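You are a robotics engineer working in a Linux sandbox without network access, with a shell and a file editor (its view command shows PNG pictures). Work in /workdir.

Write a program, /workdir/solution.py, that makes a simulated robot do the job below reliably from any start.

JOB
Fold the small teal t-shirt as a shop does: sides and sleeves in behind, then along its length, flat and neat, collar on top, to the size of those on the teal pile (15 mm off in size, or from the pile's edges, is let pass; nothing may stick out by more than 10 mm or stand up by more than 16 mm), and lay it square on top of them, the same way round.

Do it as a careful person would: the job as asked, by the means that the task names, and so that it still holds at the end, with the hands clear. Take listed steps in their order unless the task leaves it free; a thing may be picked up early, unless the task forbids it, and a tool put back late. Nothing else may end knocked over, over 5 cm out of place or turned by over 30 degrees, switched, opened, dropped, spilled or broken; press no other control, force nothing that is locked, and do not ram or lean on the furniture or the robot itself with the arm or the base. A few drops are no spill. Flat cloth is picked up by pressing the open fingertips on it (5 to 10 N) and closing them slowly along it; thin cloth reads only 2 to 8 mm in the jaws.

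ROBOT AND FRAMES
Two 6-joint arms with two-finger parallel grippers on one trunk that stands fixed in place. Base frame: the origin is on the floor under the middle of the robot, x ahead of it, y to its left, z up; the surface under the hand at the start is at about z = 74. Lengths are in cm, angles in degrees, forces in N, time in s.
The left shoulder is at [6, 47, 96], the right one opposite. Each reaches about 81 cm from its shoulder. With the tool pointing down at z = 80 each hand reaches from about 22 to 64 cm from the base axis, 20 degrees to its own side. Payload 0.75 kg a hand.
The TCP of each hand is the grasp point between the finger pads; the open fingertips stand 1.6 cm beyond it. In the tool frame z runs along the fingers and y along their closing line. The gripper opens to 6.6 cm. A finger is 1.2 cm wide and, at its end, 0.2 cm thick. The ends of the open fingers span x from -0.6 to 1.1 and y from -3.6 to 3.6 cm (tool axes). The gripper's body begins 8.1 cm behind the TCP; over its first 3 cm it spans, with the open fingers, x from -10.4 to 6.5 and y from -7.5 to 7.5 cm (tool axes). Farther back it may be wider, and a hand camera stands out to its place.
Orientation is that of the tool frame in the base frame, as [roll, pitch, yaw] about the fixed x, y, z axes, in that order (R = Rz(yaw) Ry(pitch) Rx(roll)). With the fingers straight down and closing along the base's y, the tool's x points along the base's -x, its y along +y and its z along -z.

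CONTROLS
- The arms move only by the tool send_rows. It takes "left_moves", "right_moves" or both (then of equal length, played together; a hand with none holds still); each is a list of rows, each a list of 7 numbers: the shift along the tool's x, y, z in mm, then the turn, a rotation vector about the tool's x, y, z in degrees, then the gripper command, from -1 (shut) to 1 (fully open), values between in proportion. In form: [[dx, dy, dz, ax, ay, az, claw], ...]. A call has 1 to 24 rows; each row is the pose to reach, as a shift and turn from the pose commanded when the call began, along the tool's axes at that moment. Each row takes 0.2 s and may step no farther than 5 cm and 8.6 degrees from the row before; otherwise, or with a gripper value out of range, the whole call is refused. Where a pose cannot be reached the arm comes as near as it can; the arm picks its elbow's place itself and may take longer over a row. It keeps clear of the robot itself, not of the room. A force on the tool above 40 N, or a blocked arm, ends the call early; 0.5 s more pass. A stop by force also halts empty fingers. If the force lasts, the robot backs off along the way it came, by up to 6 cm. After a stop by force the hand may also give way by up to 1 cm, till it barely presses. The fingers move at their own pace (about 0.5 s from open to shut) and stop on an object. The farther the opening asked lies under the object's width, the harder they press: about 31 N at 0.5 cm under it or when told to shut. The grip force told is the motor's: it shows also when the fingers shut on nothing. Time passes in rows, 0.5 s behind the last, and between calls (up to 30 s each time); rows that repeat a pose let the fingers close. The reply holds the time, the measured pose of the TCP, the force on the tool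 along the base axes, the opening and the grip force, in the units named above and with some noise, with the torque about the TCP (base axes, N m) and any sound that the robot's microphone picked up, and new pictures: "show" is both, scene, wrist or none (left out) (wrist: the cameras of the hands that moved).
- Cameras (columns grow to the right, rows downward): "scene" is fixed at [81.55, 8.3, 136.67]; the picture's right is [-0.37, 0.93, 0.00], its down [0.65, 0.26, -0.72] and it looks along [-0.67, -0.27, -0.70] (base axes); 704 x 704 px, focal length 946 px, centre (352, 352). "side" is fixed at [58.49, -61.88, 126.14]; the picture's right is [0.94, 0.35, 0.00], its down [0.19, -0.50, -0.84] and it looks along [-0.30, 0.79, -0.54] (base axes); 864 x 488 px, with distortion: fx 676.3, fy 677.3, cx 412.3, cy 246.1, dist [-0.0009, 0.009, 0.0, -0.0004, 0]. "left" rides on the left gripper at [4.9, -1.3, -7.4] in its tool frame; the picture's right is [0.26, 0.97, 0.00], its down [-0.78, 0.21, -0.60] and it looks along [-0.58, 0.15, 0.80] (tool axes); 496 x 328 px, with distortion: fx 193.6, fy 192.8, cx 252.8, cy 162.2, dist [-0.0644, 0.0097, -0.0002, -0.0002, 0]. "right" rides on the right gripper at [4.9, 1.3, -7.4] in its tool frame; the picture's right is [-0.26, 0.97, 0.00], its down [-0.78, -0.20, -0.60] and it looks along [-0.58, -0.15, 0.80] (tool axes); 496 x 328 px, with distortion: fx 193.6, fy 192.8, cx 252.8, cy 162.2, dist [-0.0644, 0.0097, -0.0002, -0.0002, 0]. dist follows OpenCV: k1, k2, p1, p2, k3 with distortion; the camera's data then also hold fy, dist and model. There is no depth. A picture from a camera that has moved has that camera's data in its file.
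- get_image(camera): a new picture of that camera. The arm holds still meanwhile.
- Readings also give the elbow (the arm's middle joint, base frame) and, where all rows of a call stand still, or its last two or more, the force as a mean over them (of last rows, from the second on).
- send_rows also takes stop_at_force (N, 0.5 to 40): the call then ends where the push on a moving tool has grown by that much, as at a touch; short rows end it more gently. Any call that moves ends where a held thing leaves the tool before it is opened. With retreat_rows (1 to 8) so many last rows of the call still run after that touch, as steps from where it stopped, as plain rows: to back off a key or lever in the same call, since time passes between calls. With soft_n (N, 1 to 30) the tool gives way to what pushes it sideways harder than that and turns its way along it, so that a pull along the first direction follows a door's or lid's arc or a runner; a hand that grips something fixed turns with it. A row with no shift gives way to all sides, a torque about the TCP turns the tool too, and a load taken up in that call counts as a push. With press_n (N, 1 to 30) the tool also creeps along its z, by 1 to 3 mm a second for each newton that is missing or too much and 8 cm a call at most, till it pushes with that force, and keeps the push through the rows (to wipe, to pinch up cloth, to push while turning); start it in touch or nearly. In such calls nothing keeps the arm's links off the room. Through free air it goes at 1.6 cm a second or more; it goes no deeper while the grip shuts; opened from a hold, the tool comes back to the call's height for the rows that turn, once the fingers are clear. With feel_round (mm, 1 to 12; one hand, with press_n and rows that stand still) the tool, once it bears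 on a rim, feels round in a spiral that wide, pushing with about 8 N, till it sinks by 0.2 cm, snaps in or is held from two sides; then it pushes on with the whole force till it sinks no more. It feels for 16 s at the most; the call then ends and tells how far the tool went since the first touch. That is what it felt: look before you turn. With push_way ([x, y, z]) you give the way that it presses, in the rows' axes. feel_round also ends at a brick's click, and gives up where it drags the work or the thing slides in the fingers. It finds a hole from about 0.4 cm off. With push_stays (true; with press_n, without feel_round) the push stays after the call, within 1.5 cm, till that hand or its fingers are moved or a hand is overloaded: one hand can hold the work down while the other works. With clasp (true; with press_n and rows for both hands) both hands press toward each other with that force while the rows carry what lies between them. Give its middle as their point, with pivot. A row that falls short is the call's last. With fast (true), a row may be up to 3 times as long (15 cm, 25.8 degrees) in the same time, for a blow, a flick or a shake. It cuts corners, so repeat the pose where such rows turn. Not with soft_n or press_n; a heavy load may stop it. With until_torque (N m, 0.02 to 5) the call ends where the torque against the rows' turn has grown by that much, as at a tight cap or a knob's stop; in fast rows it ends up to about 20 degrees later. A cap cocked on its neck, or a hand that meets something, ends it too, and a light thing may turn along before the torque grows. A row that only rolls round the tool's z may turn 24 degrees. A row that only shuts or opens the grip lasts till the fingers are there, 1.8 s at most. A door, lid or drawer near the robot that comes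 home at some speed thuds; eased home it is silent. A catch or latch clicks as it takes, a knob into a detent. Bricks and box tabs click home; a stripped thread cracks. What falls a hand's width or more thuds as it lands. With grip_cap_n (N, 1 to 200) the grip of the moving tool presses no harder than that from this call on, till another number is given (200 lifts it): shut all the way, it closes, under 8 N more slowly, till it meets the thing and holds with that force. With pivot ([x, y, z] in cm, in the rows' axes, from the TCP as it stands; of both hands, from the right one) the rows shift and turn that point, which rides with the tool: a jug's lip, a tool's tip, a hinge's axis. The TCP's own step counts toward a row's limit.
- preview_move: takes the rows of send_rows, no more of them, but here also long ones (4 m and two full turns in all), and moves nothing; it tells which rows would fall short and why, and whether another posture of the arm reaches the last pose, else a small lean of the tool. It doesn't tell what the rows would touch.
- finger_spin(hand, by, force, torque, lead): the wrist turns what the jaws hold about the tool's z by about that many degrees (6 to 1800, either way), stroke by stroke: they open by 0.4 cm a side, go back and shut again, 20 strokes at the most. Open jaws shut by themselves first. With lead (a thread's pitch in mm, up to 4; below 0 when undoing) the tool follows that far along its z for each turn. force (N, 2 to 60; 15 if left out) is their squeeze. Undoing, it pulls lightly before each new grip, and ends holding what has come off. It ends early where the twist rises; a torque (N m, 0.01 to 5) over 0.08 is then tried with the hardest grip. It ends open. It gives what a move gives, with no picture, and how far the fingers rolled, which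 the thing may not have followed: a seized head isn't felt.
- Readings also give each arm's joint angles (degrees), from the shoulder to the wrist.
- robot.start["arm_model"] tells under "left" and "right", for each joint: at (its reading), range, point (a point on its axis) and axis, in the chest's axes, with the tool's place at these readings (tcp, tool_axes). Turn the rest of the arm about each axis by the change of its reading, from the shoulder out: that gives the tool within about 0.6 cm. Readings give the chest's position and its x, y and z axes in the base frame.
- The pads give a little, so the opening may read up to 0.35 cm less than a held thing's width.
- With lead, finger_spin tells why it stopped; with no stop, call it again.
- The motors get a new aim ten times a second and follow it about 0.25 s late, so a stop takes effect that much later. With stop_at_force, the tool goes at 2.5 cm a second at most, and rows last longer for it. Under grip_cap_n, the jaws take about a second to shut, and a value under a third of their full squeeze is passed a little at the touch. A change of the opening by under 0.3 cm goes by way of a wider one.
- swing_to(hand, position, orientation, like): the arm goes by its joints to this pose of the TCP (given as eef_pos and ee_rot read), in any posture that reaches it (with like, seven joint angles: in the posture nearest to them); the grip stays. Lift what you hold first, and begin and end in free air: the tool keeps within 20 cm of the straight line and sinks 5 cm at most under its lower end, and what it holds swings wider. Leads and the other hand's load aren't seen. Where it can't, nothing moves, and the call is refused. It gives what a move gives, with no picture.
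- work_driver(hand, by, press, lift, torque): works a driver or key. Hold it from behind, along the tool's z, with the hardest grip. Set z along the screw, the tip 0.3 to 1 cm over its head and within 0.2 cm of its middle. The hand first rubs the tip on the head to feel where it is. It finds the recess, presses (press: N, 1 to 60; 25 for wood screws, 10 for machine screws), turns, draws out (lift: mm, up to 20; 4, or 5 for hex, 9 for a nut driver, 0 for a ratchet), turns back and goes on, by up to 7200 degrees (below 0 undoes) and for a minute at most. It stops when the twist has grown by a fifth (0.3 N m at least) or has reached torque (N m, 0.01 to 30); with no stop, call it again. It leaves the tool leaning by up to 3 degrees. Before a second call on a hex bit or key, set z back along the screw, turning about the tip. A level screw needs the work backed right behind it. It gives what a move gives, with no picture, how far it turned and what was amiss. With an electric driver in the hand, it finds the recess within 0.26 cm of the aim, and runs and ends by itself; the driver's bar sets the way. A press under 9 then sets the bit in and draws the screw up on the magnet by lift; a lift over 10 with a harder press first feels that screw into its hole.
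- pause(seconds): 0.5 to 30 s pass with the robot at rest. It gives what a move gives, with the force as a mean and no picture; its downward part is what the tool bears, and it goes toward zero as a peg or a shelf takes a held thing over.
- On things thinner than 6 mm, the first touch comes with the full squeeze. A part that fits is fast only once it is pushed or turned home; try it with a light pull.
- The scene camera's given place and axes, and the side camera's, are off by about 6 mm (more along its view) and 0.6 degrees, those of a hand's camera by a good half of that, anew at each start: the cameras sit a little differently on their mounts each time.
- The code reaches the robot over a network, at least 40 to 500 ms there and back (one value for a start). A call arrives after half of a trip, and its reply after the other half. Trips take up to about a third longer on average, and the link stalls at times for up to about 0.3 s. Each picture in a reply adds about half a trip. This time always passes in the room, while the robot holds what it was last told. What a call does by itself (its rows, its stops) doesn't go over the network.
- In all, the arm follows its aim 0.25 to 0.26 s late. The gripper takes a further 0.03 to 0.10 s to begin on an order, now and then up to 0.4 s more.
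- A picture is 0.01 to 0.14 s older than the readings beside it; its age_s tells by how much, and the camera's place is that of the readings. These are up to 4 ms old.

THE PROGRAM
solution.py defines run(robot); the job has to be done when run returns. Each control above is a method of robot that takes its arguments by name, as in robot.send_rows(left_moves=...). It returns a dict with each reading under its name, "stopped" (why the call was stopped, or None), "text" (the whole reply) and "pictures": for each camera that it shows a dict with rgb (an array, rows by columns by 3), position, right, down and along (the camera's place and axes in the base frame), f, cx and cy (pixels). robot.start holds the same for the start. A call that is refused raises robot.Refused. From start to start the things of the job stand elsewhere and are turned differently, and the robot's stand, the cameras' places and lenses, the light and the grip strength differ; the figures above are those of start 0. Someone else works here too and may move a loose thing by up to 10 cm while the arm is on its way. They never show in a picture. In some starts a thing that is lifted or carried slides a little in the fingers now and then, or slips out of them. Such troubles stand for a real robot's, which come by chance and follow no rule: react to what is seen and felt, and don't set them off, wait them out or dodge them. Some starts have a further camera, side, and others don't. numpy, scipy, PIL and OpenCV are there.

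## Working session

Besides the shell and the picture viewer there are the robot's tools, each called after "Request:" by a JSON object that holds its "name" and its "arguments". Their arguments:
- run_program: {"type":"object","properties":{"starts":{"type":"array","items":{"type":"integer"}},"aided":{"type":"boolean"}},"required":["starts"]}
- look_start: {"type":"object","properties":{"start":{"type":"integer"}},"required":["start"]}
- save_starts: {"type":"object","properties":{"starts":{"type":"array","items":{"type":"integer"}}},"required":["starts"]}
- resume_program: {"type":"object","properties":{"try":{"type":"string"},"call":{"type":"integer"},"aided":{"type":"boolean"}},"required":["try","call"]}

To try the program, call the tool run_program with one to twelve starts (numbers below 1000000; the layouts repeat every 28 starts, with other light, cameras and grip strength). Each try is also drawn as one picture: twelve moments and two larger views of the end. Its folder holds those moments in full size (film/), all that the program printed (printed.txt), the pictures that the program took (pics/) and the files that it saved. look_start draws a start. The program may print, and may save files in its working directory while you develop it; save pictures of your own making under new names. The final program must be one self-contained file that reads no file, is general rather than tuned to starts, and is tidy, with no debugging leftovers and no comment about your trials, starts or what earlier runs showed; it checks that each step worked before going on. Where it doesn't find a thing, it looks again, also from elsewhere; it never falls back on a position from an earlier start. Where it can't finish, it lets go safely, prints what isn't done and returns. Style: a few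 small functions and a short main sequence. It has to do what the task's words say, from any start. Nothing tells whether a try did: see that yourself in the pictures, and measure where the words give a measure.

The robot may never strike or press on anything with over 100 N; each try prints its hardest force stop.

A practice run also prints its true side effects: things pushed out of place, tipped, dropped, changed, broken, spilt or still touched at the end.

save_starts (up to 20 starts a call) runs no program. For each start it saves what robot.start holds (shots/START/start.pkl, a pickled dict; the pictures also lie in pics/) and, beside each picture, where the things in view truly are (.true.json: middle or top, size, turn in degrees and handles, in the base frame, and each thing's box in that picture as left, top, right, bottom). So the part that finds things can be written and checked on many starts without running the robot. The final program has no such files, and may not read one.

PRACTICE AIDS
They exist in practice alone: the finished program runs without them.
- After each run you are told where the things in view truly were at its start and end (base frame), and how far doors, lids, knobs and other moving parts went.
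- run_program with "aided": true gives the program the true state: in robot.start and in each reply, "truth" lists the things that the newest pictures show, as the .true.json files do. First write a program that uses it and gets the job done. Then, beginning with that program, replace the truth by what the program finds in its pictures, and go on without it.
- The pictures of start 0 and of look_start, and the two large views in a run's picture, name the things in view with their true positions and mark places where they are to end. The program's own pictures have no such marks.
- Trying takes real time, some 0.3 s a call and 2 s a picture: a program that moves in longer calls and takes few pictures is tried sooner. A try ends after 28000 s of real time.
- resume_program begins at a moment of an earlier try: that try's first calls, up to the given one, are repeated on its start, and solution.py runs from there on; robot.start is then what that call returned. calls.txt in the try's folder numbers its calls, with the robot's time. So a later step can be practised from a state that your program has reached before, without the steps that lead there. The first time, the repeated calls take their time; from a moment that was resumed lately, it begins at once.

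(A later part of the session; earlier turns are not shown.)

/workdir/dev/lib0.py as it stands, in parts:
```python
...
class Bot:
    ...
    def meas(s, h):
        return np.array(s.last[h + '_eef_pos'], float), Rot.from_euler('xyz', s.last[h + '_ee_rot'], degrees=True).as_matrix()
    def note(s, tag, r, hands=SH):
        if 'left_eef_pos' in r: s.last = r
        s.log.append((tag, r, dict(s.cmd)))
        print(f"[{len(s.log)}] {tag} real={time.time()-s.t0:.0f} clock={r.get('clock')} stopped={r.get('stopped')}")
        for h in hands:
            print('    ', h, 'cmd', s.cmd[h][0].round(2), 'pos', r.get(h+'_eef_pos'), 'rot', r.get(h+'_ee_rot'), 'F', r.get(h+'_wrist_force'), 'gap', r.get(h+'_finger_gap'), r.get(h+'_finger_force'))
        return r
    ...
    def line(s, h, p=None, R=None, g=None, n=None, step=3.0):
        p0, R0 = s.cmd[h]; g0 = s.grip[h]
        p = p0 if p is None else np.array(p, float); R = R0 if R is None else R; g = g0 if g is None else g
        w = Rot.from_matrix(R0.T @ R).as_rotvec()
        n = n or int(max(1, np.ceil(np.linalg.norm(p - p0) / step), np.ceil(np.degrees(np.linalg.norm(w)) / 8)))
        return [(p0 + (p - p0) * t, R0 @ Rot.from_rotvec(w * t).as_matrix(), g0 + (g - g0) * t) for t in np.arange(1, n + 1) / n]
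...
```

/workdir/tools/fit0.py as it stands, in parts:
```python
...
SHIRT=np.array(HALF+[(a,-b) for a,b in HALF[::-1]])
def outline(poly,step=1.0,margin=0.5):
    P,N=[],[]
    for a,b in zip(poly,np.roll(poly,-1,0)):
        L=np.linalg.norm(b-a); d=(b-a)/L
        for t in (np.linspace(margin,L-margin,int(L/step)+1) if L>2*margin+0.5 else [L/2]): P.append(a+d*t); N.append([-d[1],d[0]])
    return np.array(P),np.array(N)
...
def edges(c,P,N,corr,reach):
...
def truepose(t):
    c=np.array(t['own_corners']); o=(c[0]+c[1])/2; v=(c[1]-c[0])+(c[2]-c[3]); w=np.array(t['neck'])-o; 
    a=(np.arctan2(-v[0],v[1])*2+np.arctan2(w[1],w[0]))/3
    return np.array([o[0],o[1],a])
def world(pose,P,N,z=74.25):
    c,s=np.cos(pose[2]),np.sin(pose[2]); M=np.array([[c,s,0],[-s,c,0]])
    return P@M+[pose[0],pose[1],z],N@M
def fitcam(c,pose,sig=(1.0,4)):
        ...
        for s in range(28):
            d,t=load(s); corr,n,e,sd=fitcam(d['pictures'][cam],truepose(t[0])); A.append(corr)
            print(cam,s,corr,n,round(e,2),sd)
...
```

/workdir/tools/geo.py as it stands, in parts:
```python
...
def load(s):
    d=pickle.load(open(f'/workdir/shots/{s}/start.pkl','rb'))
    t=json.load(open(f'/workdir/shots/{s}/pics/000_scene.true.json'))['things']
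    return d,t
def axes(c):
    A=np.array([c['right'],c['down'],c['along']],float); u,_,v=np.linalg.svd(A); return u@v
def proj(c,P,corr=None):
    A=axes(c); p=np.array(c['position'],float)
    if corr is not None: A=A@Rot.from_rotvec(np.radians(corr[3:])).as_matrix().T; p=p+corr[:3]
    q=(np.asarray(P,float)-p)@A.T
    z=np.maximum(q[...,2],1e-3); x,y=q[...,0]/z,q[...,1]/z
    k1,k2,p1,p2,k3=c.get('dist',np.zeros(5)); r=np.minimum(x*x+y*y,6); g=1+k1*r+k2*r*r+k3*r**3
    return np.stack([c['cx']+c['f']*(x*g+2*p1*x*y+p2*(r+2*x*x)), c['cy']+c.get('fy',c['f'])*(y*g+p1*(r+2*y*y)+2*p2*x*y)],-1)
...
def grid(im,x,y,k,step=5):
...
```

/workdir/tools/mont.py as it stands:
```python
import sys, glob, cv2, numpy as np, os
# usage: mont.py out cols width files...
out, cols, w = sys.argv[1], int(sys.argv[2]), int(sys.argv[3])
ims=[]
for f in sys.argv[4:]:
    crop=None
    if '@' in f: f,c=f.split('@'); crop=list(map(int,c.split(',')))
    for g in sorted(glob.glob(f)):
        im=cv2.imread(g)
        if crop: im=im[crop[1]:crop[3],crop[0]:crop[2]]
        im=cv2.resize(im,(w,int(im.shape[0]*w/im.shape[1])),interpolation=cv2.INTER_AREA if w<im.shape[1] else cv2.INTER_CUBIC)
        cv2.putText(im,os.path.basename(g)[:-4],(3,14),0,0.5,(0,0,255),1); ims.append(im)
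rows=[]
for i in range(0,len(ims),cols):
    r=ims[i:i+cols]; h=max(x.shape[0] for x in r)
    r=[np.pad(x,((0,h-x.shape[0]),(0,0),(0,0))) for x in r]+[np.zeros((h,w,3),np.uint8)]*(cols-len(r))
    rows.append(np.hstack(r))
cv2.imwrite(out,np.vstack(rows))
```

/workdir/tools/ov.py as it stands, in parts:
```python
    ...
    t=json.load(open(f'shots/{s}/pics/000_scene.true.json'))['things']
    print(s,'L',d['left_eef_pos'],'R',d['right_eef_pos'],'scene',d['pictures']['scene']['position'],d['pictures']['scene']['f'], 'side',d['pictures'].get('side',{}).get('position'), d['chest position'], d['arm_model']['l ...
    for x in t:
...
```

```bash
cd /workdir && cat > tools/cal1.py <<'E'
from fit0 import *
np.set_printoptions(precision=2,suppress=True,linewidth=220)
out={}
for s in (0,1,13,19):
    d,t=load(s); log=pickle.load(open(f'/workdir/runs/005_start{s}/log.pkl','rb')); pose=truepose(t[0])
    last=d; D={'left':[],'right':[]}
    for tag,r,cmd in log:
        if 'left_eef_pos' in r: last=r
        if s==1 and tag=='rows' and 'short' in r['text']: print([l for l in r['text'].split('\n') if 'short' in l], [k for k in r if 'short' in k])
        if tag.startswith('pic'):
            h=tag[4:]; c=r['pictures'][h]
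            try: corr,n,e,sd=fitcam(c,pose)
            except Exception as ex: continue
            if n<60 or e>0.5: continue
            P,N=world(pose,*outline(SHIRT,0.5)); g,uv,nn=edges(c,P,N,corr,3)
            R=Rot.from_euler('xyz',last[h+'_ee_rot'],degrees=True).as_matrix(); p=np.array(last[h+'_eef_pos'])
            dR=Rot.from_rotvec(np.radians(corr[3:])).as_matrix(); dp=c['position']+corr[:3]+dR@(p-c['position'])-p
            D[h].append(dict(q=np.array(last[h+'_joint angles']),p=p,R=R,corr=corr,dp=dp,sd=sd,F=last[h+'_wrist_force'],T=last[h+'_ft_torque'],cmd=cmd[h],cam={k:v for k,v in c.items() if k not in('rgb','maps')},P=P[g],uv=uv[g],n=nn[g],idx=np.where(g)[0]))
            if s==0 and h=='right': print(np.delete(D[h][-1]['q'],2).round(),'dp',dp,'rot base',corr[3:],'tool',R.T@corr[3:],n,round(e,2),sd[3:].max().round(2))
    out[s]=(D,d['arm_model'])
pickle.dump(out,open('/workdir/tmp/cal.pkl','wb'))
E
python3 tools/cal1.py 2>&1 | grep -v Warn
```

```text
[ 13.   1.  88.   0.  92. -38.] dp [-0.15  0.11 -0.12] rot base [-0.92 -0.72 -0.57] tool [1.13 0.26 0.59] 247 0.3 0.4
[ 32.  25.  57.  -1.  84. 108.] dp [ 0.66 -0.18 -0.27] rot base [ 0.92  0.07 -0.8 ] tool [-0.2   0.7   0.98] 183 0.28 0.45
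[ 54. -10. 106.  -8.  72.  13.] dp [ 0.1   0.07 -0.07] rot base [ 0.21 -0.38 -0.38] tool [ 0.19 -0.38  0.38] 285 0.29 0.18
[ 34. -16. 110.   0.  86. -58.] dp [ 0.22 -0.02 -0.02] rot base [-0.53 -0.45 -0.48] tool [0.43 0.53 0.49] 271 0.36 0.21
[ 52.  -4. 105.   0.  80. -42.] dp [ 0.12 -0.1  -0.17] rot base [ 0.09 -0.69 -0.31] tool [ 0.69 -0.05  0.32] 254 0.34 0.16
[ 46. -13. 116.  -2.  49. -68.] dp [0.36 0.39 0.47] rot base [-0.68 -0.09 -0.42] tool [-0.17  0.78  0.1 ] 178 0.26 0.34
[ 59.  35.  52. -14.  88.  96.] dp [ 0.07  0.22 -0.  ] rot base [ 0.68 -0.48 -0.51] tool [-0.69 -0.05  0.69] 252 0.39 0.16
[53. 31. 84.  0. 66. -0.] dp [ 0.05  0.05 -0.07] rot base [ 0.04 -0.21 -0.58] tool [ 0.14 -0.16  0.58] 181 0.36 0.12
[ 31.  31.  68.   0.  82. -58.] dp [ 0.62 -0.14 -0.44] rot base [-0.08  0.19 -0.63] tool [-0.2   0.08  0.63] 203 0.44 0.19
[ 50.  18. 104. -12.  48. -66.] dp [0.39 0.31 0.13] rot base [-0.54 -0.29  0.02] tool [-0.03  0.59 -0.15] 139 0.25 0.22
[49. 19. 79.  3. 69. 32.] dp [ 0.26  0.22 -0.1 ] rot base [-0.03 -0.09 -0.39] tool [ 0.12 -0.14  0.35] 215 0.28 0.21
[ 29.  28.  79. -12.  66.  31.] dp [ 0.37 -0.23 -0.6 ] rot base [ 0.66 -0.3  -0.65] tool [-0.49 -0.24  0.81] 87 0.32 0.77
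[60. 38. 62.  0. 81. 67.] dp [-0.1   0.1  -0.09] rot base [ 0.48 -0.44 -0.45] tool [-0.53 -0.37  0.45] 233 0.26 0.13
[ 16.  34.  48.  12.  90. -45.] dp [-0.06  0.56  0.09] rot base [-1.34 -0.4  -1.22] tool [1.26 0.93 1.  ] 160 0.35 0.58
[ 42.  36.  78. -11.  55.  31.] dp [ 0.6   0.   -0.14] rot base [ 0.48  0.37 -0.29] tool [-0.49  0.23  0.4 ] 151 0.44 0.15
[ 53.  -6. 109.   3.  48.  66.] dp [-0.11  0.12 -0.06] rot base [ 0.62 -0.28 -0.33] tool [-0.61 -0.28  0.33] 257 0.25 0.19
[ 53.  32.  45.  -0. 105.  86.] dp [ 0.13  0.27 -0.06] rot base [ 0.26 -0.32 -0.81] tool [-0.39 -0.11  0.81] 262 0.34 0.2
[ 40.   0. 122.   0.  29.  44.] dp [ 0.15  0.23 -0.01] rot base [ 0.33  0.18 -0.35] tool [-0.16  0.05  0.48] 181 0.38 0.19
[60. -2. 92. -2. 76. 74.] dp [-0.09 -0.12 -0.08] rot base [ 0.92 -0.49 -0.4 ] tool [-0.96 -0.36  0.44] 290 0.25 0.24
[ 31. -13. 121.  -6.  59. -42.] dp [0.19 0.01 0.04] rot base [-0.27 -0.3  -0.25] tool [0.38 0.23 0.17] 248 0.39 0.18
[17. 19. 86. 23. 56. 38.] dp [-0.29 -0.25 -0.9 ] rot base [ 0.79 -1.25 -0.48] tool [-1.31 -0.84  0.1 ] 137 0.31 0.91
[ 65.   2. 126. -38.  44. 112.] dp [-0.13  0.41 -0.02] rot base [0.68 0.06 0.01] tool [-0.53  0.27  0.33] 223 0.39 0.13
[ 22. -12. 110.  -0.  84.  22.] dp [ 0.02 -0.08 -0.23] rot base [-0.15 -0.45 -0.26] tool [ 0.14 -0.45  0.27] 126 0.33 0.5
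[ 22. -12. 108.  -0.  85.  22.] dp [ 0.   -0.05 -0.1 ] rot base [-0.25 -0.36 -0.47] tool [ 0.24 -0.36  0.47] 122 0.34 0.34
[ 22. -12. 108.  -0.  86.  22.] dp [0.06 0.06 0.2 ] rot base [-0.53 -0.09 -0.6 ] tool [ 0.51 -0.09  0.61] 125 0.38 0.88
[ 22. -12. 107.  -0.  87.  22.] dp [-0.04  0.25  0.42] rot base [-0.87 -0.25 -0.73] tool [ 0.86 -0.24  0.75] 187 0.35 0.23
['left hand out of reach, approached as far as the arm can: row 15 (row 15: joint 6 at its end (1 is at the shoulder); short by 0.3 cm and 7.0 degrees)'] []
['left hand out of reach, approached as far as the arm can: row 1 (row 1: joint 6 at its end (1 is at the shoulder); short by 1.0 cm and 8.0 degrees)'] []
```

```bash
cd /workdir && cat > tools/cal2.py <<'E'
from fit0 import *
np.set_printoptions(precision=2,suppress=True,linewidth=220)
out=pickle.load(open('/workdir/tmp/cal.pkl','rb'))
def chain(m,q):
    R=np.eye(3); t=np.zeros(3); A=[];P=[]
    for a,p,q0,qi in zip(m['axis'],m['point'],m['at'],q):
        if not any(a): continue
        A.append(R@a); P.append(R@p+t+[0,0,96]); Q=Rot.from_rotvec(np.radians(qi-q0)*np.array(a)).as_matrix()
        t=t+R@(p-Q@p); R=R@Q
    return np.array(A),np.array(P),R@m['tcp']+t+[0,0,96]
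for s,(D,am) in out.items():
  for h in D:
    V=D[h]
    for v in V: v['A'],v['J'],tcp=chain(am[h],v['q'])
    def corr(v,x):
        w=v['A'].T@x[:6]; c=v['cam']['position']
        dp=np.radians(np.cross(v['A'],c-v['J'])).T@x[:6]+v['R']@x[9:12]+x[12:15]
        return np.r_[dp,w+v['R']@x[6:9]+x[15:18]]
    for name,sig in (('tool',[1e-3]*6+[4]*3+[1]*3+[1e-3]*6),('joints',[1]*6+[4]*3+[1]*3+[1e-3]*6),('+base',[1]*6+[4]*3+[1]*3+[.3]*6)):
        sig=np.array(sig)
        def f(x): return np.concatenate([((proj(v['cam'],v['P'],corr(v,x))-v['uv'])*v['n']).sum(1) for v in V]+[x/sig*5])
        r=least_squares(f,np.zeros(18),loss='soft_l1')
        e=np.array([v['corr']-corr(v,r.x) for v in V if v['sd'][3:].max()<0.25])
        print(s,h,name,len(V),'rms px',np.sqrt(np.mean(r.fun**2)).round(2),r.x[sig>0.01],'resid',np.sqrt((e**2).mean(0)))
E
python3 tools/cal2.py
```

```text
0 left tool 23 rms px 102.54 [-1.96 -0.33  3.52  0.15 -0.36  0.27] resid [0.74 0.55 0.58 1.2  1.88 0.77]
0 left joints 23 rms px 1.01 [ 1.92 -0.37  0.27 -3.17 -2.4  -0.02 -0.02 -0.06  1.49 -0.02  0.47  0.12] resid [0.23 0.26 0.31 0.43 0.31 0.32]
0 left +base 23 rms px 0.74 [ 1.44  0.14 -0.33 -3.42 -2.79 -0.06 -0.12  0.11  1.73 -0.14  0.35  0.09 -0.79  0.09  0.05 -0.04  0.34  0.06] resid [0.25 0.16 0.28 0.33 0.4  0.16]
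0 right tool 26 rms px 19.48 [0.26 0.1  0.55 0.05 0.18 0.28] resid [0.28 0.2  0.19 0.46 0.35 0.25]
0 right joints 26 rms px 0.63 [ 0.26 -0.14  0.2  -0.52 -0.64  0.02 -0.11  0.23  0.73  0.07 -0.01  0.18] resid [0.26 0.18 0.23 0.29 0.36 0.19]
0 right +base 26 rms px 0.62 [ 0.09 -0.07  0.23 -0.53 -0.72  0.03 -0.14  0.26  0.69  0.05 -0.05  0.23 -0.14  0.14  0.12 -0.04 -0.03  0.04] resid [0.26 0.17 0.22 0.29 0.36 0.16]
1 left tool 24 rms px 74.17 [ 0.6   2.25 -1.47 -0.81  0.5  -0.07] resid [0.55 0.4  0.28 1.03 1.29 0.56]
1 left joints 24 rms px 0.97 [ 0.16  0.68 -1.02 -2.06  2.13  0.01  0.18  0.09 -2.15 -0.01  0.21 -0.01] resid [0.62 0.3  0.27 0.44 0.73 0.26]
1 left +base 24 rms px 0.72 [ 0.69 -0.15  0.09 -1.88  1.86  0.03  0.25  0.1  -2.42 -0.01  0.3   0.06  0.89  0.04 -0.05 -0.03  0.2  -0.04] resid [0.31 0.17 0.16 0.33 0.37 0.08]
1 right tool 24 rms px 151.14 [ 0.69 -0.16 -6.49  0.03  0.16  0.36] resid [0.61 0.47 0.37 0.92 1.09 0.79]
1 right joints 24 rms px 0.71 [ 1.18  0.2   0.06 -3.69 -1.01 -0.11 -0.05  0.17 -5.41  0.05 -0.34 -0.01] resid [0.25 0.2  0.22 0.27 0.4  0.12]
1 right +base 24 rms px 0.63 [ 1.04  0.04  0.43 -3.51 -1.2  -0.08 -0.14 -0.03 -5.49  0.22 -0.46  0.07 -0.03  0.37  0.15 -0.41 -0.17  0.08] resid [0.18 0.12 0.2  0.19 0.31 0.09]
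13 left tool 22 rms px 44.42 [-0.89  2.85 -0.77 -1.47  0.29 -0.34] resid [0.73 0.67 0.4  0.79 1.78 0.71]
13 left joints 22 rms px 0.95 [ 0.22  0.14 -0.01 -1.96  1.08  0.04 -0.48  0.26 -1.46 -0.48 -0.09 -0.22] resid [0.83 0.16 0.21 0.34 0.94 0.31]
13 left +base 22 rms px 0.68 [ 0.64 -0.2   0.53 -1.7   1.23  0.03 -0.42 -0.08 -1.56 -0.25 -0.01 -0.19  0.92 -0.08  0.12  0.21  0.1   0.03] resid [0.41 0.15 0.24 0.35 0.47 0.14]
13 right tool 24 rms px 204.73 [ 1.99 -0.23 -3.82 -0.12  1.39  0.34] resid [0.96 0.77 0.5  1.28 1.2  1.25]
13 right joints 24 rms px 0.91 [ 2.11 -0.09 -0.19 -5.01 -0.31 -0.03  0.28  0.18 -2.21 -0.35  0.31  0.07] resid [0.53 0.26 0.29 0.35 0.76 0.26]
13 right +base 24 rms px 0.81 [ 1.67  0.05 -0.35 -5.12 -0.33 -0.05  0.14 -0.   -2.43 -0.18  0.16 -0.05 -0.1   0.43 -0.   -0.19  0.39 -0.01] resid [0.4  0.24 0.23 0.36 0.56 0.17]
19 left tool 25 rms px 73.39 [-2.09 -0.88 -1.14  0.16 -0.87  0.84] resid [0.87 0.78 0.61 2.06 2.37 1.13]
19 left joints 25 rms px 1.06 [ 1.79  0.18  0.48 -3.81 -2.99  0.08  0.1  -0.48 -2.83  0.19 -0.3  -0.24] resid [0.25 0.16 0.17 0.46 0.35 0.32]
19 left +base 25 rms px 0.91 [ 1.47  0.32 -0.01 -3.72 -2.83  0.07  0.13 -0.38 -2.75  0.13 -0.27 -0.17 -0.55 -0.   -0.09  0.13 -0.33 -0.14] resid [0.24 0.2  0.17 0.44 0.34 0.26]
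19 right tool 24 rms px 135.4 [-2.35 -0.89 -3.54  0.36 -1.82  0.17] resid [0.95 0.51 0.45 1.38 1.77 0.41]
19 right joints 24 rms px 0.83 [-0.75 -0.45  0.44  3.17 -2.35 -0.05 -0.2  -0.23 -4.54 -0.07 -0.81  0.24] resid [0.22 0.13 0.24 0.29 0.25 0.15]
19 right +base 24 rms px 0.72 [-1.16  0.05 -0.18  2.99 -2.33 -0.05 -0.16  0.01 -4.89 -0.22 -0.77  0.19 -0.58 -0.08  0.03  0.17  0.04 -0.07] resid [0.26 0.13 0.13 0.22 0.31 0.15]
```

```bash
cd /workdir && cat > tools/cal3.py <<'E'
from fit0 import *
np.set_printoptions(precision=2,suppress=True,linewidth=220)
out=pickle.load(open('/workdir/tmp/cal.pkl','rb'))
exec(open('/workdir/tools/cal2.py').read().split("def chain")[1].split("for s,")[0].join(["def chain",""]))
P0,N0=outline(SHIRT,0.5); K=len(P0)
# per-point normal offset and height, cameras free (linear, Schur)
views=[]
for s,(D,am) in out.items():
    pose=truepose(load(s)[1][0]); Pw,Nw=world(pose,P0,N0)
    for h in D:
        for v in D[h]:
            v['N']=Nw[v['idx']]; v['A'],v['J'],_=chain(am[h],v['q']); views.append(v)
mirror=np.array([np.argmin(np.linalg.norm(P0-[p[0],abs(p[1])],axis=1)) for p in P0]); grp=mirror//3; G=grp.max()+1
H=np.zeros((2*G+1,2*G+1)); b=np.zeros(2*G+1)
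for v in views:
    r=lambda P,x:((proj(v['cam'],P,x)-v['uv'])*v['n']).sum(1)
    e=r(v['P'],v['corr']); w=1/np.sqrt(1+(e/1.0)**2)
    Jc=np.stack([(r(v['P'],v['corr']+d*0.01)-e)/0.01 for d in np.eye(6)],1)
    Jt=np.zeros((len(e),2*G+1)); k=np.arange(len(e))
    Jt[k,grp[v['idx']]]=(r(v['P']+0.01*v['N'],v['corr'])-e)/0.01; Jt[k,G+grp[v['idx']]]=(r(v['P']+[0,0,.01],v['corr'])-e)/0.01; Jt[:,-1]=1
    Jc*=w[:,None];Jt*=w[:,None];e=e*w
    Q=np.eye(len(e))-Jc@np.linalg.solve(Jc.T@Jc+np.diag([1,1,1,.1,.1,.1]),Jc.T)
    H+=Jt.T@Q@Jt; b-=Jt.T@Q@e
x=np.linalg.solve(H+np.eye(2*G+1)*10,b)
for g in range(G):
    i=np.where(grp==g)[0]; i=i[P0[i,1]>=0]
    if len(i) and (g%3==0 or 21<P0[i].mean(0)[0]): print(P0[i].mean(0),x[g].round(2),(74.25+x[G+g]).round(2),end=' | ')
print('\nbias px',x[-1])
for v in views:
    v['P']=v['P']+v['N']*x[grp[v['idx']]][:,None]+np.array([0,0,1])*x[G+grp[v['idx']]][:,None]; v['uv']=v['uv']-v['n']*x[-1]
    r=least_squares(lambda c:np.r_[((proj(v['cam'],v['P'],c)-v['uv'])*v['n']).sum(1),c*[.3,.3,.3,.1,.1,.1]],v['corr'],loss='soft_l1',f_scale=0.5); v['corr']=r.x; v['rms']=np.sqrt(np.mean(r.fun**2))
print('rms',np.median([v['rms'] for v in views]))
pickle.dump(out,open('/workdir/tmp/cal3.pkl','wb'))
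E
python3 tools/cal3.py; cat > tools/cal4.py <<'E'
from fit0 import *
np.set_printoptions(precision=2,suppress=True,linewidth=220)
out=pickle.load(open('/workdir/tmp/cal3.pkl','rb'))
def basis(v):
    c=v['cam']['position']; Jq=np.vstack([np.radians(np.cross(v['A'],c-v['J'])).T,v['A'].T]); Z=np.zeros((3,3)); I=np.eye(3)
    com=v['p']+v['R']@[-0.5,0,-11]
    tq=np.einsum('ij,ij->i',v['A'],np.cross(com-v['J'],[0,0,-1])); v['tq']=tq
    return dict(q=Jq,mr=np.vstack([Z,v['R']]),mp=np.vstack([v['R'],Z]),bp=np.vstack([I,Z]),br=np.vstack([Z,I]),flex=Jq[:,1:5]*tq[1:5]/[50,30,5,5],play=Jq[:,3:5]*np.tanh(tq[3:5]/1))
for s,(D,am) in out.items():
  for h in D:
    V=[v for v in D[h] if v['sd'][3:].max()<0.3]
    for terms in (dict(q=3,mr=.5,mp=.3,bp=1.5),dict(q=3,mr=.5,mp=.3,bp=1.5,flex=1,play=1)):
        B=np.vstack([np.hstack([basis(v)[k] for k in terms]) for v in V]); sig=np.concatenate([[terms[k]]*basis(V[0])[k].shape[1] for k in terms]); y=np.concatenate([v['corr'] for v in V])
        x=np.linalg.solve(B.T@B+np.diag((0.15/sig)**2),B.T@y); e=(y-B@x).reshape(-1,6)
        print(s,h,len(V),x,'res',np.sqrt((e**2).mean(0)))
E
python3 tools/cal4.py
```

```text
[ 0.98 15.1 ] 0.05 74.26 | [ 5.35 15.11] 0.05 74.22 | [ 9.71 15.12] 0.05 74.19 | [14.07 15.13] 0.05 74.17 | [18.44 15.14] 0.05 74.15 | [21.35 15.15] 0.06 74.13 | [22.74 15.3 ] 0.08 74.13 | [22.81 16.39] 0.13 74.14 | [22.34 17.56] 0.17 74.14 | [22.32 18.91] 0.25 74.29 | [23.41 19.8 ] 0.25 74.31 | [24.55 20.53] 0.24 74.27 | [25.69 21.25] 0.23 74.27 | [26.82 21.98] 0.22 74.27 | [27.96 22.71] 0.21 74.27 | [29.1  23.44] 0.19 74.26 | [30.88 22.81] 0.09 74.23 | [31.69 21.42] 0.16 74.21 | [32.35 20.18] 0.23 74.19 | [33.   18.93] 0.28 74.19 | [33.66 17.69] 0.31 74.17 | [34.32 16.45] 0.32 74.16 | [34.97 15.21] 0.29 74.15 | [35.63 13.97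] 0.23 74.14 | [36.41 12.4 ] 0.15 74.14 | [37.02 11.  ] 0.14 74.13 | [37.54  9.76] 0.14 74.11 | [38.06  8.52] 0.13 74.11 | [38.58  7.27] 0.13 74.09 | [39.46  5.81] 0.1 74.06 | [39.84  4.74] 0.05 74.14 | [39.48  3.72] -0.01 74.22 | [38.96  2.2 ] 0.04 74.16 | [38.78  1.06] 0.05 74.13 | [38.7  0.1] 0.05 74.12 | [0. 0.] 0.04 74.41 | [0.   3.89] 0.03 74.43 | [0.   8.27] 0.03 74.43 | [ 0.   12.65] 0.02 74.45 | 
bias px -0.42781066720304983
rms 0.24007531264964838
0 left 18 [ 1.41  0.59 -0.47 -3.07 -2.72 -1.67  0.02  0.27 -0.   -0.19  0.24  0.01 -0.7   0.13  0.38] res [0.1  0.04 0.1  0.1  0.2  0.09]
0 left 18 [ 1.44  0.97 -0.26 -3.07 -2.75 -1.64  0.01  0.28 -0.   -0.18  0.23 -0.05 -0.7   0.18  0.38 -0.25 -0.3   0.53 -0.01 -0.21  0.  ] res [0.1  0.05 0.1  0.1  0.18 0.09]
0 right 17 [ 0.15  0.02  0.33 -0.51 -0.79  0.7  -0.24  0.37  0.05  0.03 -0.15  0.18 -0.01  0.14  0.25] res [0.09 0.07 0.05 0.12 0.1  0.06]
0 right 17 [ 0.16  0.02  0.69 -0.54 -0.78  0.7  -0.25  0.35  0.05  0.03 -0.15  0.2  -0.    0.14  0.25 -0.02 -0.37  0.09  0.07  0.03  0.02] res [0.09 0.07 0.06 0.11 0.08 0.07]
1 left 12 [ 0.85  0.13  0.3  -1.68  1.63  2.41  0.38  0.15 -0.2   0.08  0.52  0.05  1.04  0.12  0.34] res [0.11 0.05 0.08 0.15 0.18 0.09]
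1 left 12 [ 0.72  0.74  0.28 -1.63  1.62  2.27  0.34  0.11 -0.2   0.08  0.52  0.06  0.92  0.12  0.37 -0.5  -0.18  0.07 -0.28  0.06  0.24] res [0.12 0.06 0.08 0.13 0.15 0.09]
1 right 14 [ 0.9   0.18 -0.03 -4.11 -0.64 -5.52 -0.24 -0.05 -0.12  0.15 -0.13 -0.02 -0.45  0.59 -0.07] res [0.06 0.07 0.07 0.08 0.13 0.15]
1 right 14 [ 0.91  0.52 -0.32 -4.11 -0.55 -5.5  -0.22 -0.07 -0.12  0.14 -0.13 -0.09 -0.46  0.54 -0.11 -0.25  0.19  0.01 -0.39  0.04  0.06] res [0.06 0.08 0.06 0.06 0.11 0.15]
13 left 12 [ 0.59  0.24  0.42 -1.74  1.44  1.7  -0.4  -0.1  -0.05 -0.23  0.06 -0.15  0.98 -0.09  0.51] res [0.11 0.05 0.09 0.11 0.09 0.09]
13 left 12 [ 0.57  0.71  0.29 -1.7   1.45  1.66 -0.41 -0.08 -0.05 -0.22  0.07 -0.17  0.93 -0.05  0.55 -0.32 -0.02  0.03  0.03  0.04 -0.05] res [0.1  0.05 0.08 0.1  0.09 0.09]
13 right 16 [ 1.49 -0.06  0.06 -4.71 -0.25 -2.59 -0.07  0.24 -0.13 -0.26  0.22 -0.03  0.07  0.54  0.25] res [0.07 0.06 0.1  0.14 0.15 0.16]
13 right 16 [ 1.46 -0.46  0.64 -4.75 -0.17 -2.62 -0.11  0.22 -0.13 -0.26  0.21  0.03  0.09  0.62  0.25  0.28 -0.49  0.07  0.42  0.07 -0.18] res [0.07 0.06 0.1  0.13 0.13 0.16]
19 left 11 [ 1.12  0.04  0.39 -4.18 -2.85  2.5   0.16 -0.4  -0.07  0.25 -0.06 -0.04 -0.82 -0.43  0.13] res [0.09 0.07 0.09 0.17 0.13 0.12]
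19 left 11 [ 1.12 -0.61  0.75 -4.17 -2.82  2.48  0.16 -0.39 -0.07  0.25 -0.06 -0.02 -0.77 -0.51  0.05  0.44 -0.21  0.11 -0.22  0.04  0.19] res [0.1  0.07 0.1  0.14 0.12 0.12]
19 right 11 [-1.11  0.16 -0.32  2.97 -2.39 -4.73 -0.38  0.02 -0.04 -0.29 -0.48  0.11 -0.71 -0.11 -0.03] res [0.06 0.06 0.05 0.08 0.08 0.07]
19 right 11 [-1.14  0.61 -0.44  2.99 -2.42 -4.76 -0.35  0.02 -0.04 -0.29 -0.47  0.1  -0.78 -0.17 -0.   -0.34 -0.01 -0.3   0.18  0.05 -0.13] res [0.07 0.06 0.04 0.05 0.07 0.06]
```

```bash
cd /workdir && cat > tools/cal5.py <<'E'
exec(open('/workdir/tools/cal4.py').read().split("for s,(D")[0])
rows=[]
for s,(D,am) in out.items():
  d,t=load(s); row=[]
  for h in D:
    V=[v for v in D[h] if v['sd'][3:].max()<0.3]; terms=dict(q=3,mr=.5,mp=.3,bp=1.5)
    B=np.vstack([np.hstack([basis(v)[k] for k in terms]) for v in V]); sig=np.concatenate([[terms[k]]*basis(V[0])[k].shape[1] for k in terms]); y=np.concatenate([v['corr'] for v in V])
    x=np.linalg.solve(B.T@B+np.diag((0.15/sig)**2),B.T@y)
    c=d['pictures'][h]; R=Rot.from_euler('xyz',d[h+'_ee_rot'],degrees=True).as_matrix(); p=np.array(d[h+'_eef_pos'])
    if s==0: print(h,R.T@(c['position']-p),(axes(c)@R).round(4).tolist())
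    P=p+np.array([[a,b,1.6] for a in(-.3,.3) for b in (-3.3,3.3)])@R.T
    im=cv2.resize(c['rgb'],None,fx=4,fy=4,interpolation=cv2.INTER_CUBIC)
    for col,co in (((255,0,0),None),((255,255,0),np.r_[R@x[9:12],R@x[6:9]])):
        for u in proj(c,P,co): cv2.circle(im,tuple(((u+.5)*4).astype(int)),3,col,-1)
    row.append(im[340:700,640:1400])
  rows.append(np.hstack(row))
cv2.imwrite('/workdir/tmp/m.png',np.vstack(rows)[...,::-1])
ims=[]
for s,cam in ((9,'side'),(16,'side'),(26,'side')):
    d,t=load(s); a=np.radians(t[1]['yaw']+90); u=np.array([np.cos(a),np.sin(a),0]); v=np.array([-u[1],u[0],0]); o=np.array(t[1]['centre'])+[0,0,.5]
    k=16; U,V=np.meshgrid(np.arange(15,-15,-1/k),np.arange(15,-15,-1/k),indexing='ij')
    uv=proj(d['pictures'][cam],o+U[...,None]*u+V[...,None]*v).astype(np.float32)
    c=proj(d['pictures'][cam],o).astype(int); cr=np.pad(d['pictures'][cam]['rgb'],((120,120),(120,120),(0,0)))[c[1]+10:c[1]+250,c[0]:c[0]+240]
    ims.append(np.vstack([grid(cv2.remap(d['pictures'][cam]['rgb'],uv[...,0],uv[...,1],cv2.INTER_CUBIC),(-15,15),(-15,15),k),cv2.resize(cr,(480,480),interpolation=cv2.INTER_CUBIC)]))
cv2.imwrite('/workdir/tmp/m2.png',np.hstack(ims)[...,::-1])
E
python3 tools/cal5.py; python3 tools/mont.py tmp/m3.png 2 704 shots/16/pics/000_scene.png shots/0/pics/000_scene.png
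```

```text
left [ 4.8  -1.26 -7.34] [[0.2552, 0.9669, 0.0012], [-0.7767, 0.2057, -0.5953], [-0.5759, 0.151, 0.8035]]
right [ 4.8   1.22 -7.42] [[-0.2563, 0.9666, 0.0017], [-0.7759, -0.2047, -0.5967], [-0.5765, -0.1543, 0.8024]]
```

View /workdir/tmp/m.png

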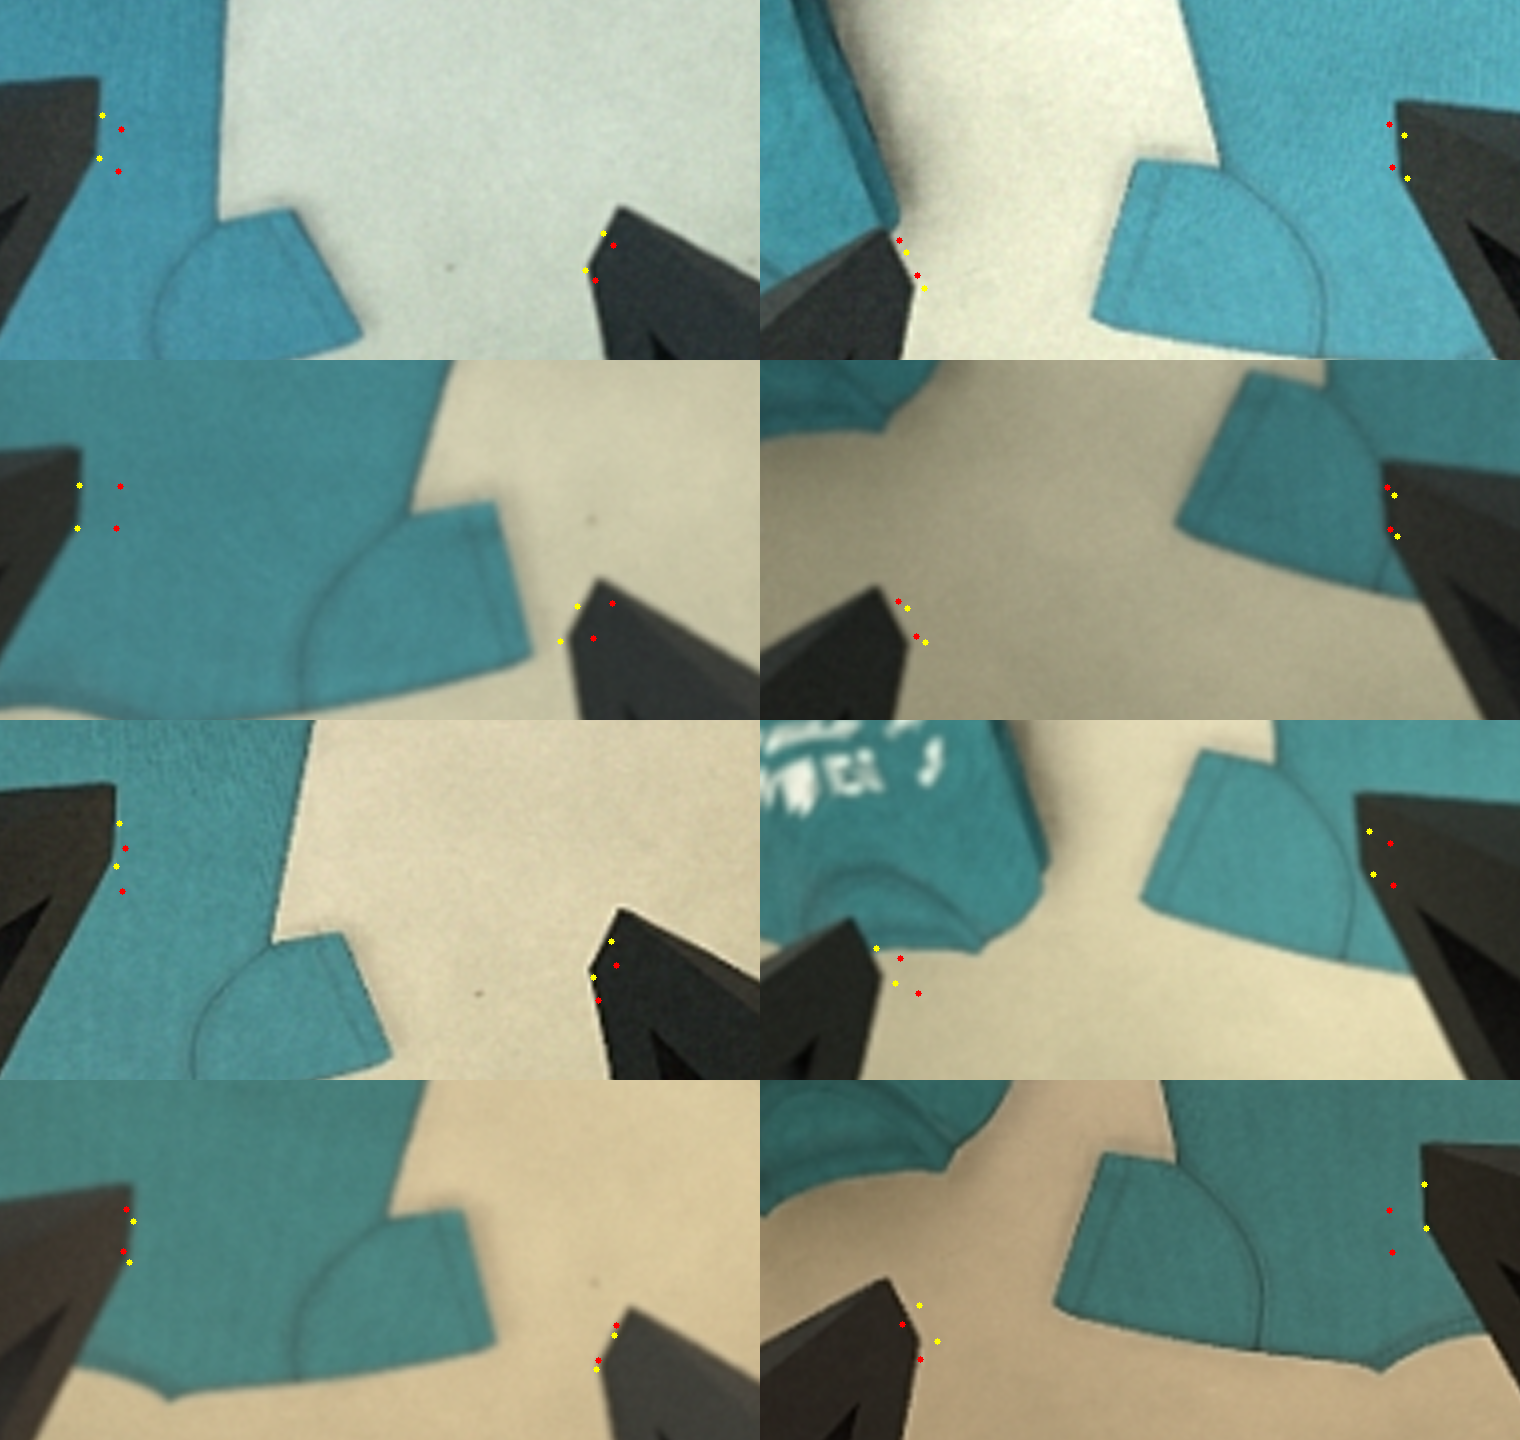

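View /workdir/tmp/m2.png

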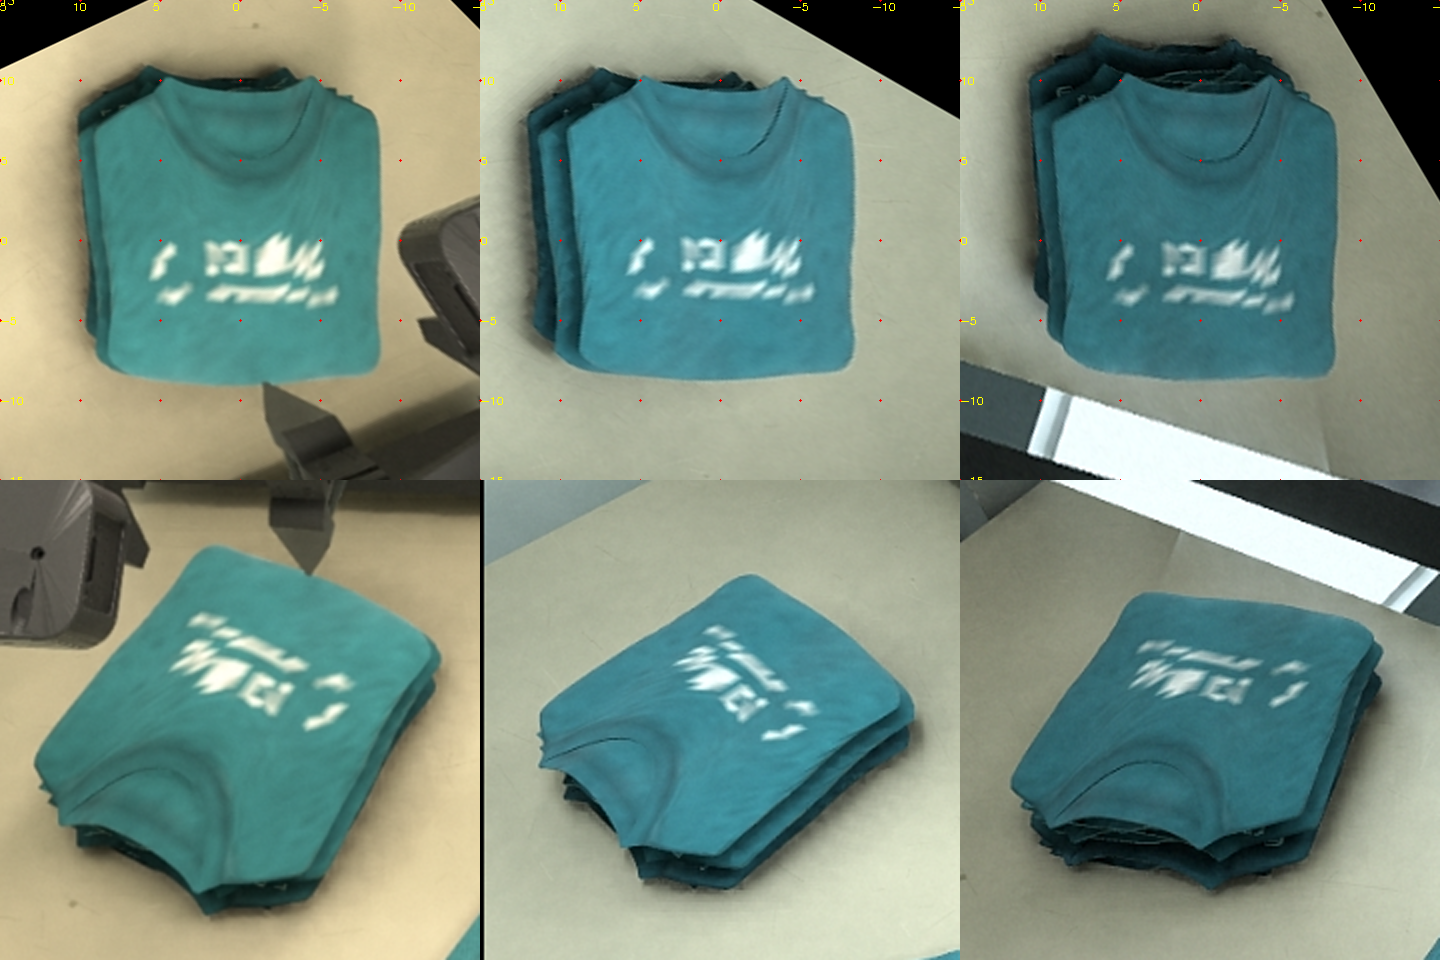

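View /workdir/tmp/m3.png

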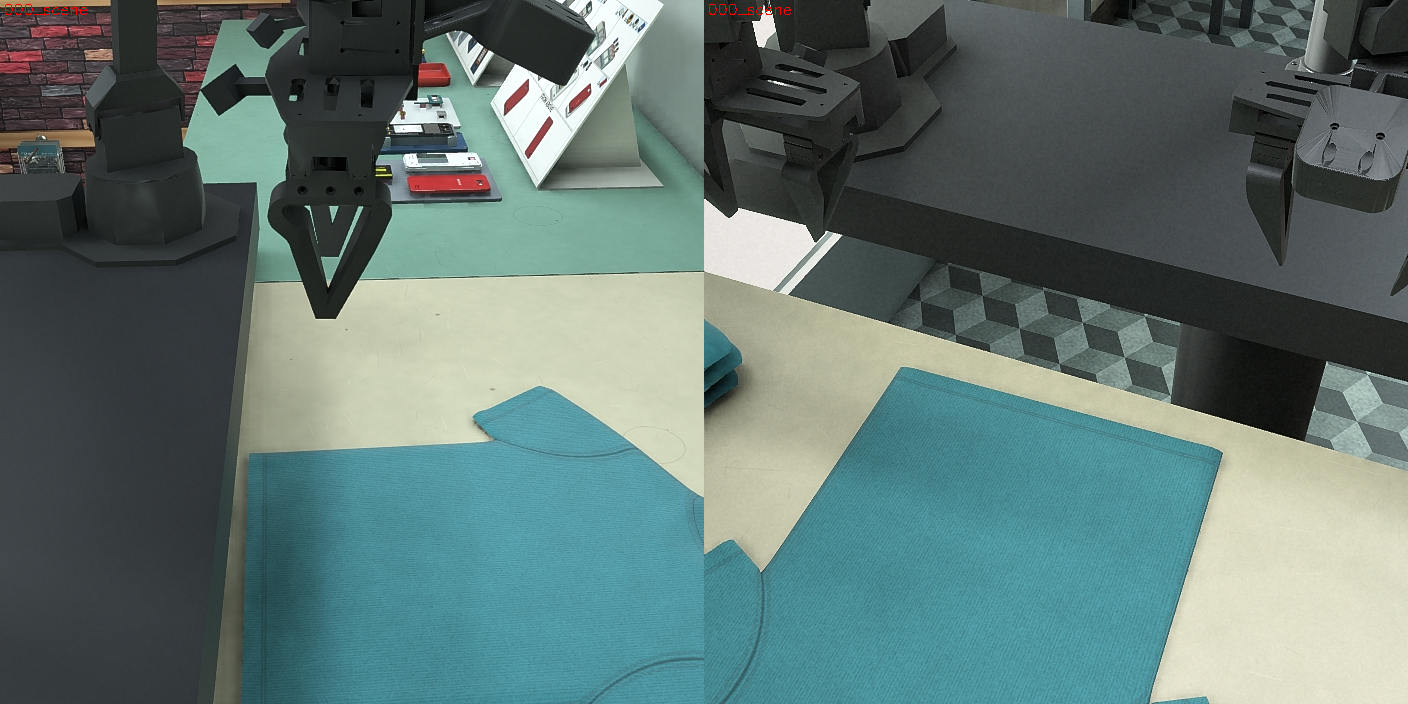

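```bash
cd /workdir && cat > tools/jm.py <<'E'
from geo import *
np.set_printoptions(precision=3,suppress=True,linewidth=220)
def fk(m,q):
    R=np.eye(3); t=np.zeros(3); A=[];P=[]
    for i,qi in zip((0,1,3,4,5,6),q):
        a=np.array(m['axis'][i]); p=np.array(m['point'][i])
        A.append(R@a); P.append(R@p+t+[0,0,96]); Q=Rot.from_rotvec(np.radians(qi-m['at'][i])*a).as_matrix()
        t=t+R@(p-Q@p); R=R@Q
    return R@m['tcp']+t+[0,0,96],R@np.array(m['tool_axes']).T,np.array(A),np.array(P)
def ik(m,p,R,q):
    q=q.copy()
    for _ in range(8):
        a,B,A,P=fk(m,q); J=np.vstack([np.cross(A,a-P).T,A.T*20]); e=np.r_[p-a,Rot.from_matrix(R@B.T).as_rotvec()*20]
        q+=np.degrees(np.linalg.solve(J.T@J+0.01*np.eye(6),J.T@e))
    return q
rows=[]
for s in (0,13,1,19):
    d,t=load(s); log=pickle.load(open(f'/workdir/runs/005_start{s}/log.pkl','rb')); prev=None
    for k,(tag,r,cmd) in enumerate(log):
        if 'short' in r['text']: break
        if tag=='rows':
            h='right' if k<56 else 'left'; m=d['arm_model'][h]; q=np.delete(r[h+'_joint angles'],2)
            p,R,A,P=fk(m,q); qc=ik(m,*cmd[h],q)
            p0,R0=prev[h]; p1,R1=cmd[h]; qb=ik(m,p1+(p0-p1)*.15,R1@Rot.from_rotvec(Rot.from_matrix(R1.T@R0).as_rotvec()*.15).as_matrix(),qc)
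            tau=np.cross(A,p-P)@r[h+'_wrist_force']/100+A@r[h+'_ft_torque']
            lev=lambda c:np.einsum('ij,ij->i',A,np.cross(c-P,[0,0,-1]))/100
            rows.append(dict(e=q-qc,v=qc-qb,tau=tau,g1=lev(P[2])*(np.arange(6)<2),g2=lev(P[4])*(np.arange(6)<3),g3=lev(p-11*R[:,2]),s=s,h=h,fe=p-r[h+'_eef_pos']))
        prev=cmd
G=lambda k:np.array([r[k] for r in rows])
print('fk err',G('fe').std(0),len(rows))
for j in range(6):
    e=G('e')[:,j]
    B=np.stack([G('tau')[:,j],G('g1')[:,j],G('g2')[:,j],G('g3')[:,j]],1); x=np.linalg.lstsq(B,e,rcond=1e-4)[0]
    print(j,'stiff',x,(e-B@x).std().round(3),'raw',e.mean().round(2),e.std().round(2))
    sg=np.sign(G('v')[:,j]); ok=abs(G('v')[:,j])>1.0; g=B[:,1:]@x[1:]
    B2=np.stack([sg,sg*abs(g),g],1)[ok]; y=np.linalg.lstsq(B2,e[ok],rcond=1e-3)[0]; print('     fric',y,(e[ok]-B2@y).std().round(3),ok.sum(), 'by start',[ (-(e-g)*sg)[ok&(G('s')==s)&(G('h')==h)].mean().round(2).item() for s in (0,13,1,19) for h in ('left','right')])
E
python3 tools/jm.py
```

```text
fk err [0.023 0.024 0.03 ] 171
0 stiff [-0.013  0.     0.     0.   ] 0.179 raw -0.0 0.18
     fric [-0.054  0.     0.   ] 0.173 107 by start [0.04, 0.05, 0.24, 0.05, 0.07, -0.01, 0.05, -0.01]
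1 stiff [ -0.091  -2.18  -15.099  17.12 ] 0.601 raw 0.8 0.66
     fric [-0.543  0.07   0.912] 0.364 135 by start [0.58, 0.47, 0.5, 0.44, 0.6, 0.46, 0.56, 0.35]
2 stiff [ 0.142  0.     2.319 -0.481] 0.308 raw 0.58 0.54
     fric [ 0.735 -2.333  0.958] 0.298 142 by start [0.46, 0.5, 0.58, 0.52, 0.46, 0.51, 0.45, 0.3]
3 stiff [ 0.324  0.     0.    10.223] 0.21 raw -0.02 0.24
     fric [-0.135 -0.418  0.311] 0.186 105 by start [0.18, 0.19, 0.13, 0.05, 0.12, 0.16, 0.11, 0.12]
4 stiff [-0.057  0.     0.     2.478] 0.277 raw -0.04 0.31
     fric [-0.244  0.404  0.438] 0.225 131 by start [0.21, 0.24, 0.22, 0.24, 0.24, 0.18, 0.21, 0.25]
5 stiff [   0.638    0.       0.    -802.848] 0.299 raw 0.02 0.3
     fric [-0.179 -1.918 -0.659] 0.24 155 by start [0.28, 0.17, 0.26, 0.2, 0.14, 0.21, 0.16, 0.12]
```

```bash
cd /workdir && cat >> tools/jm.py <<'E'
im=np.full((600,1500,3),255,np.uint8)
for j in range(5):
    for row,(xv,sc) in enumerate(((G('v')[:,j],15),(G('tau')[:,j],[40,25,40,250,250][j]))):
        cx,cy=150+300*j,170+300*row; cv2.line(im,(cx-140,cy),(cx+140,cy),(0,0,0)); cv2.line(im,(cx,cy-150),(cx,cy+100),(0,0,0)); cv2.line(im,(cx-5,cy-60),(cx+5,cy-60),(0,0,0))
        for a,e,g in zip(xv,G('e')[:,j],G('g3')[:,1]):
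            t=np.clip((abs(g)-.3)/.35,0,1); cv2.circle(im,(int(cx+np.clip(a*sc,-140,140)),int(cy-e*60)),2,(int(255*(1-t)),0,int(255*t)),-1)
cv2.imwrite('/workdir/tmp/m.png',im)
E
python3 tools/jm.py >/dev/null; grep -A1 '^\[1[59]\|^\[2[34]' runs/004_start3/printed.txt
```

```text
[15] go real=84 clock=19.8 stopped=None
     right cmd [ 27.4 -13.3  81.5] pos [27.03, -14.22, 79.44] rot [-178.2, -1.2, -180.0] F [-0.6, -0.8, -7.2] gap 0.3 24.5
--
[19] go real=126 clock=23.4 stopped=None
     right cmd [27.4 -6.8 78.5] pos [27.3, -7.48, 77.36] rot [-179.3, -0.5, -180.0] F [-5.1, -8.6, 2.2] gap 0.3 25.2
--
[23] go real=178 clock=36.0 stopped=None
     right cmd [27.4 -6.8 78.5] pos [27.28, -7.36, 77.27] rot [-179.2, -0.2, 179.7] F [-2.5, -5.3, 1.2] gap 3.33 0.0
[24] go real=185 clock=37.9 stopped=None
     right cmd [27.4 -6.8 93.5] pos [27.27, -7.34, 90.98] rot [-177.8, -0.8, 179.7] F [0.3, -0.6, -5.6] gap 3.33 0.0
```

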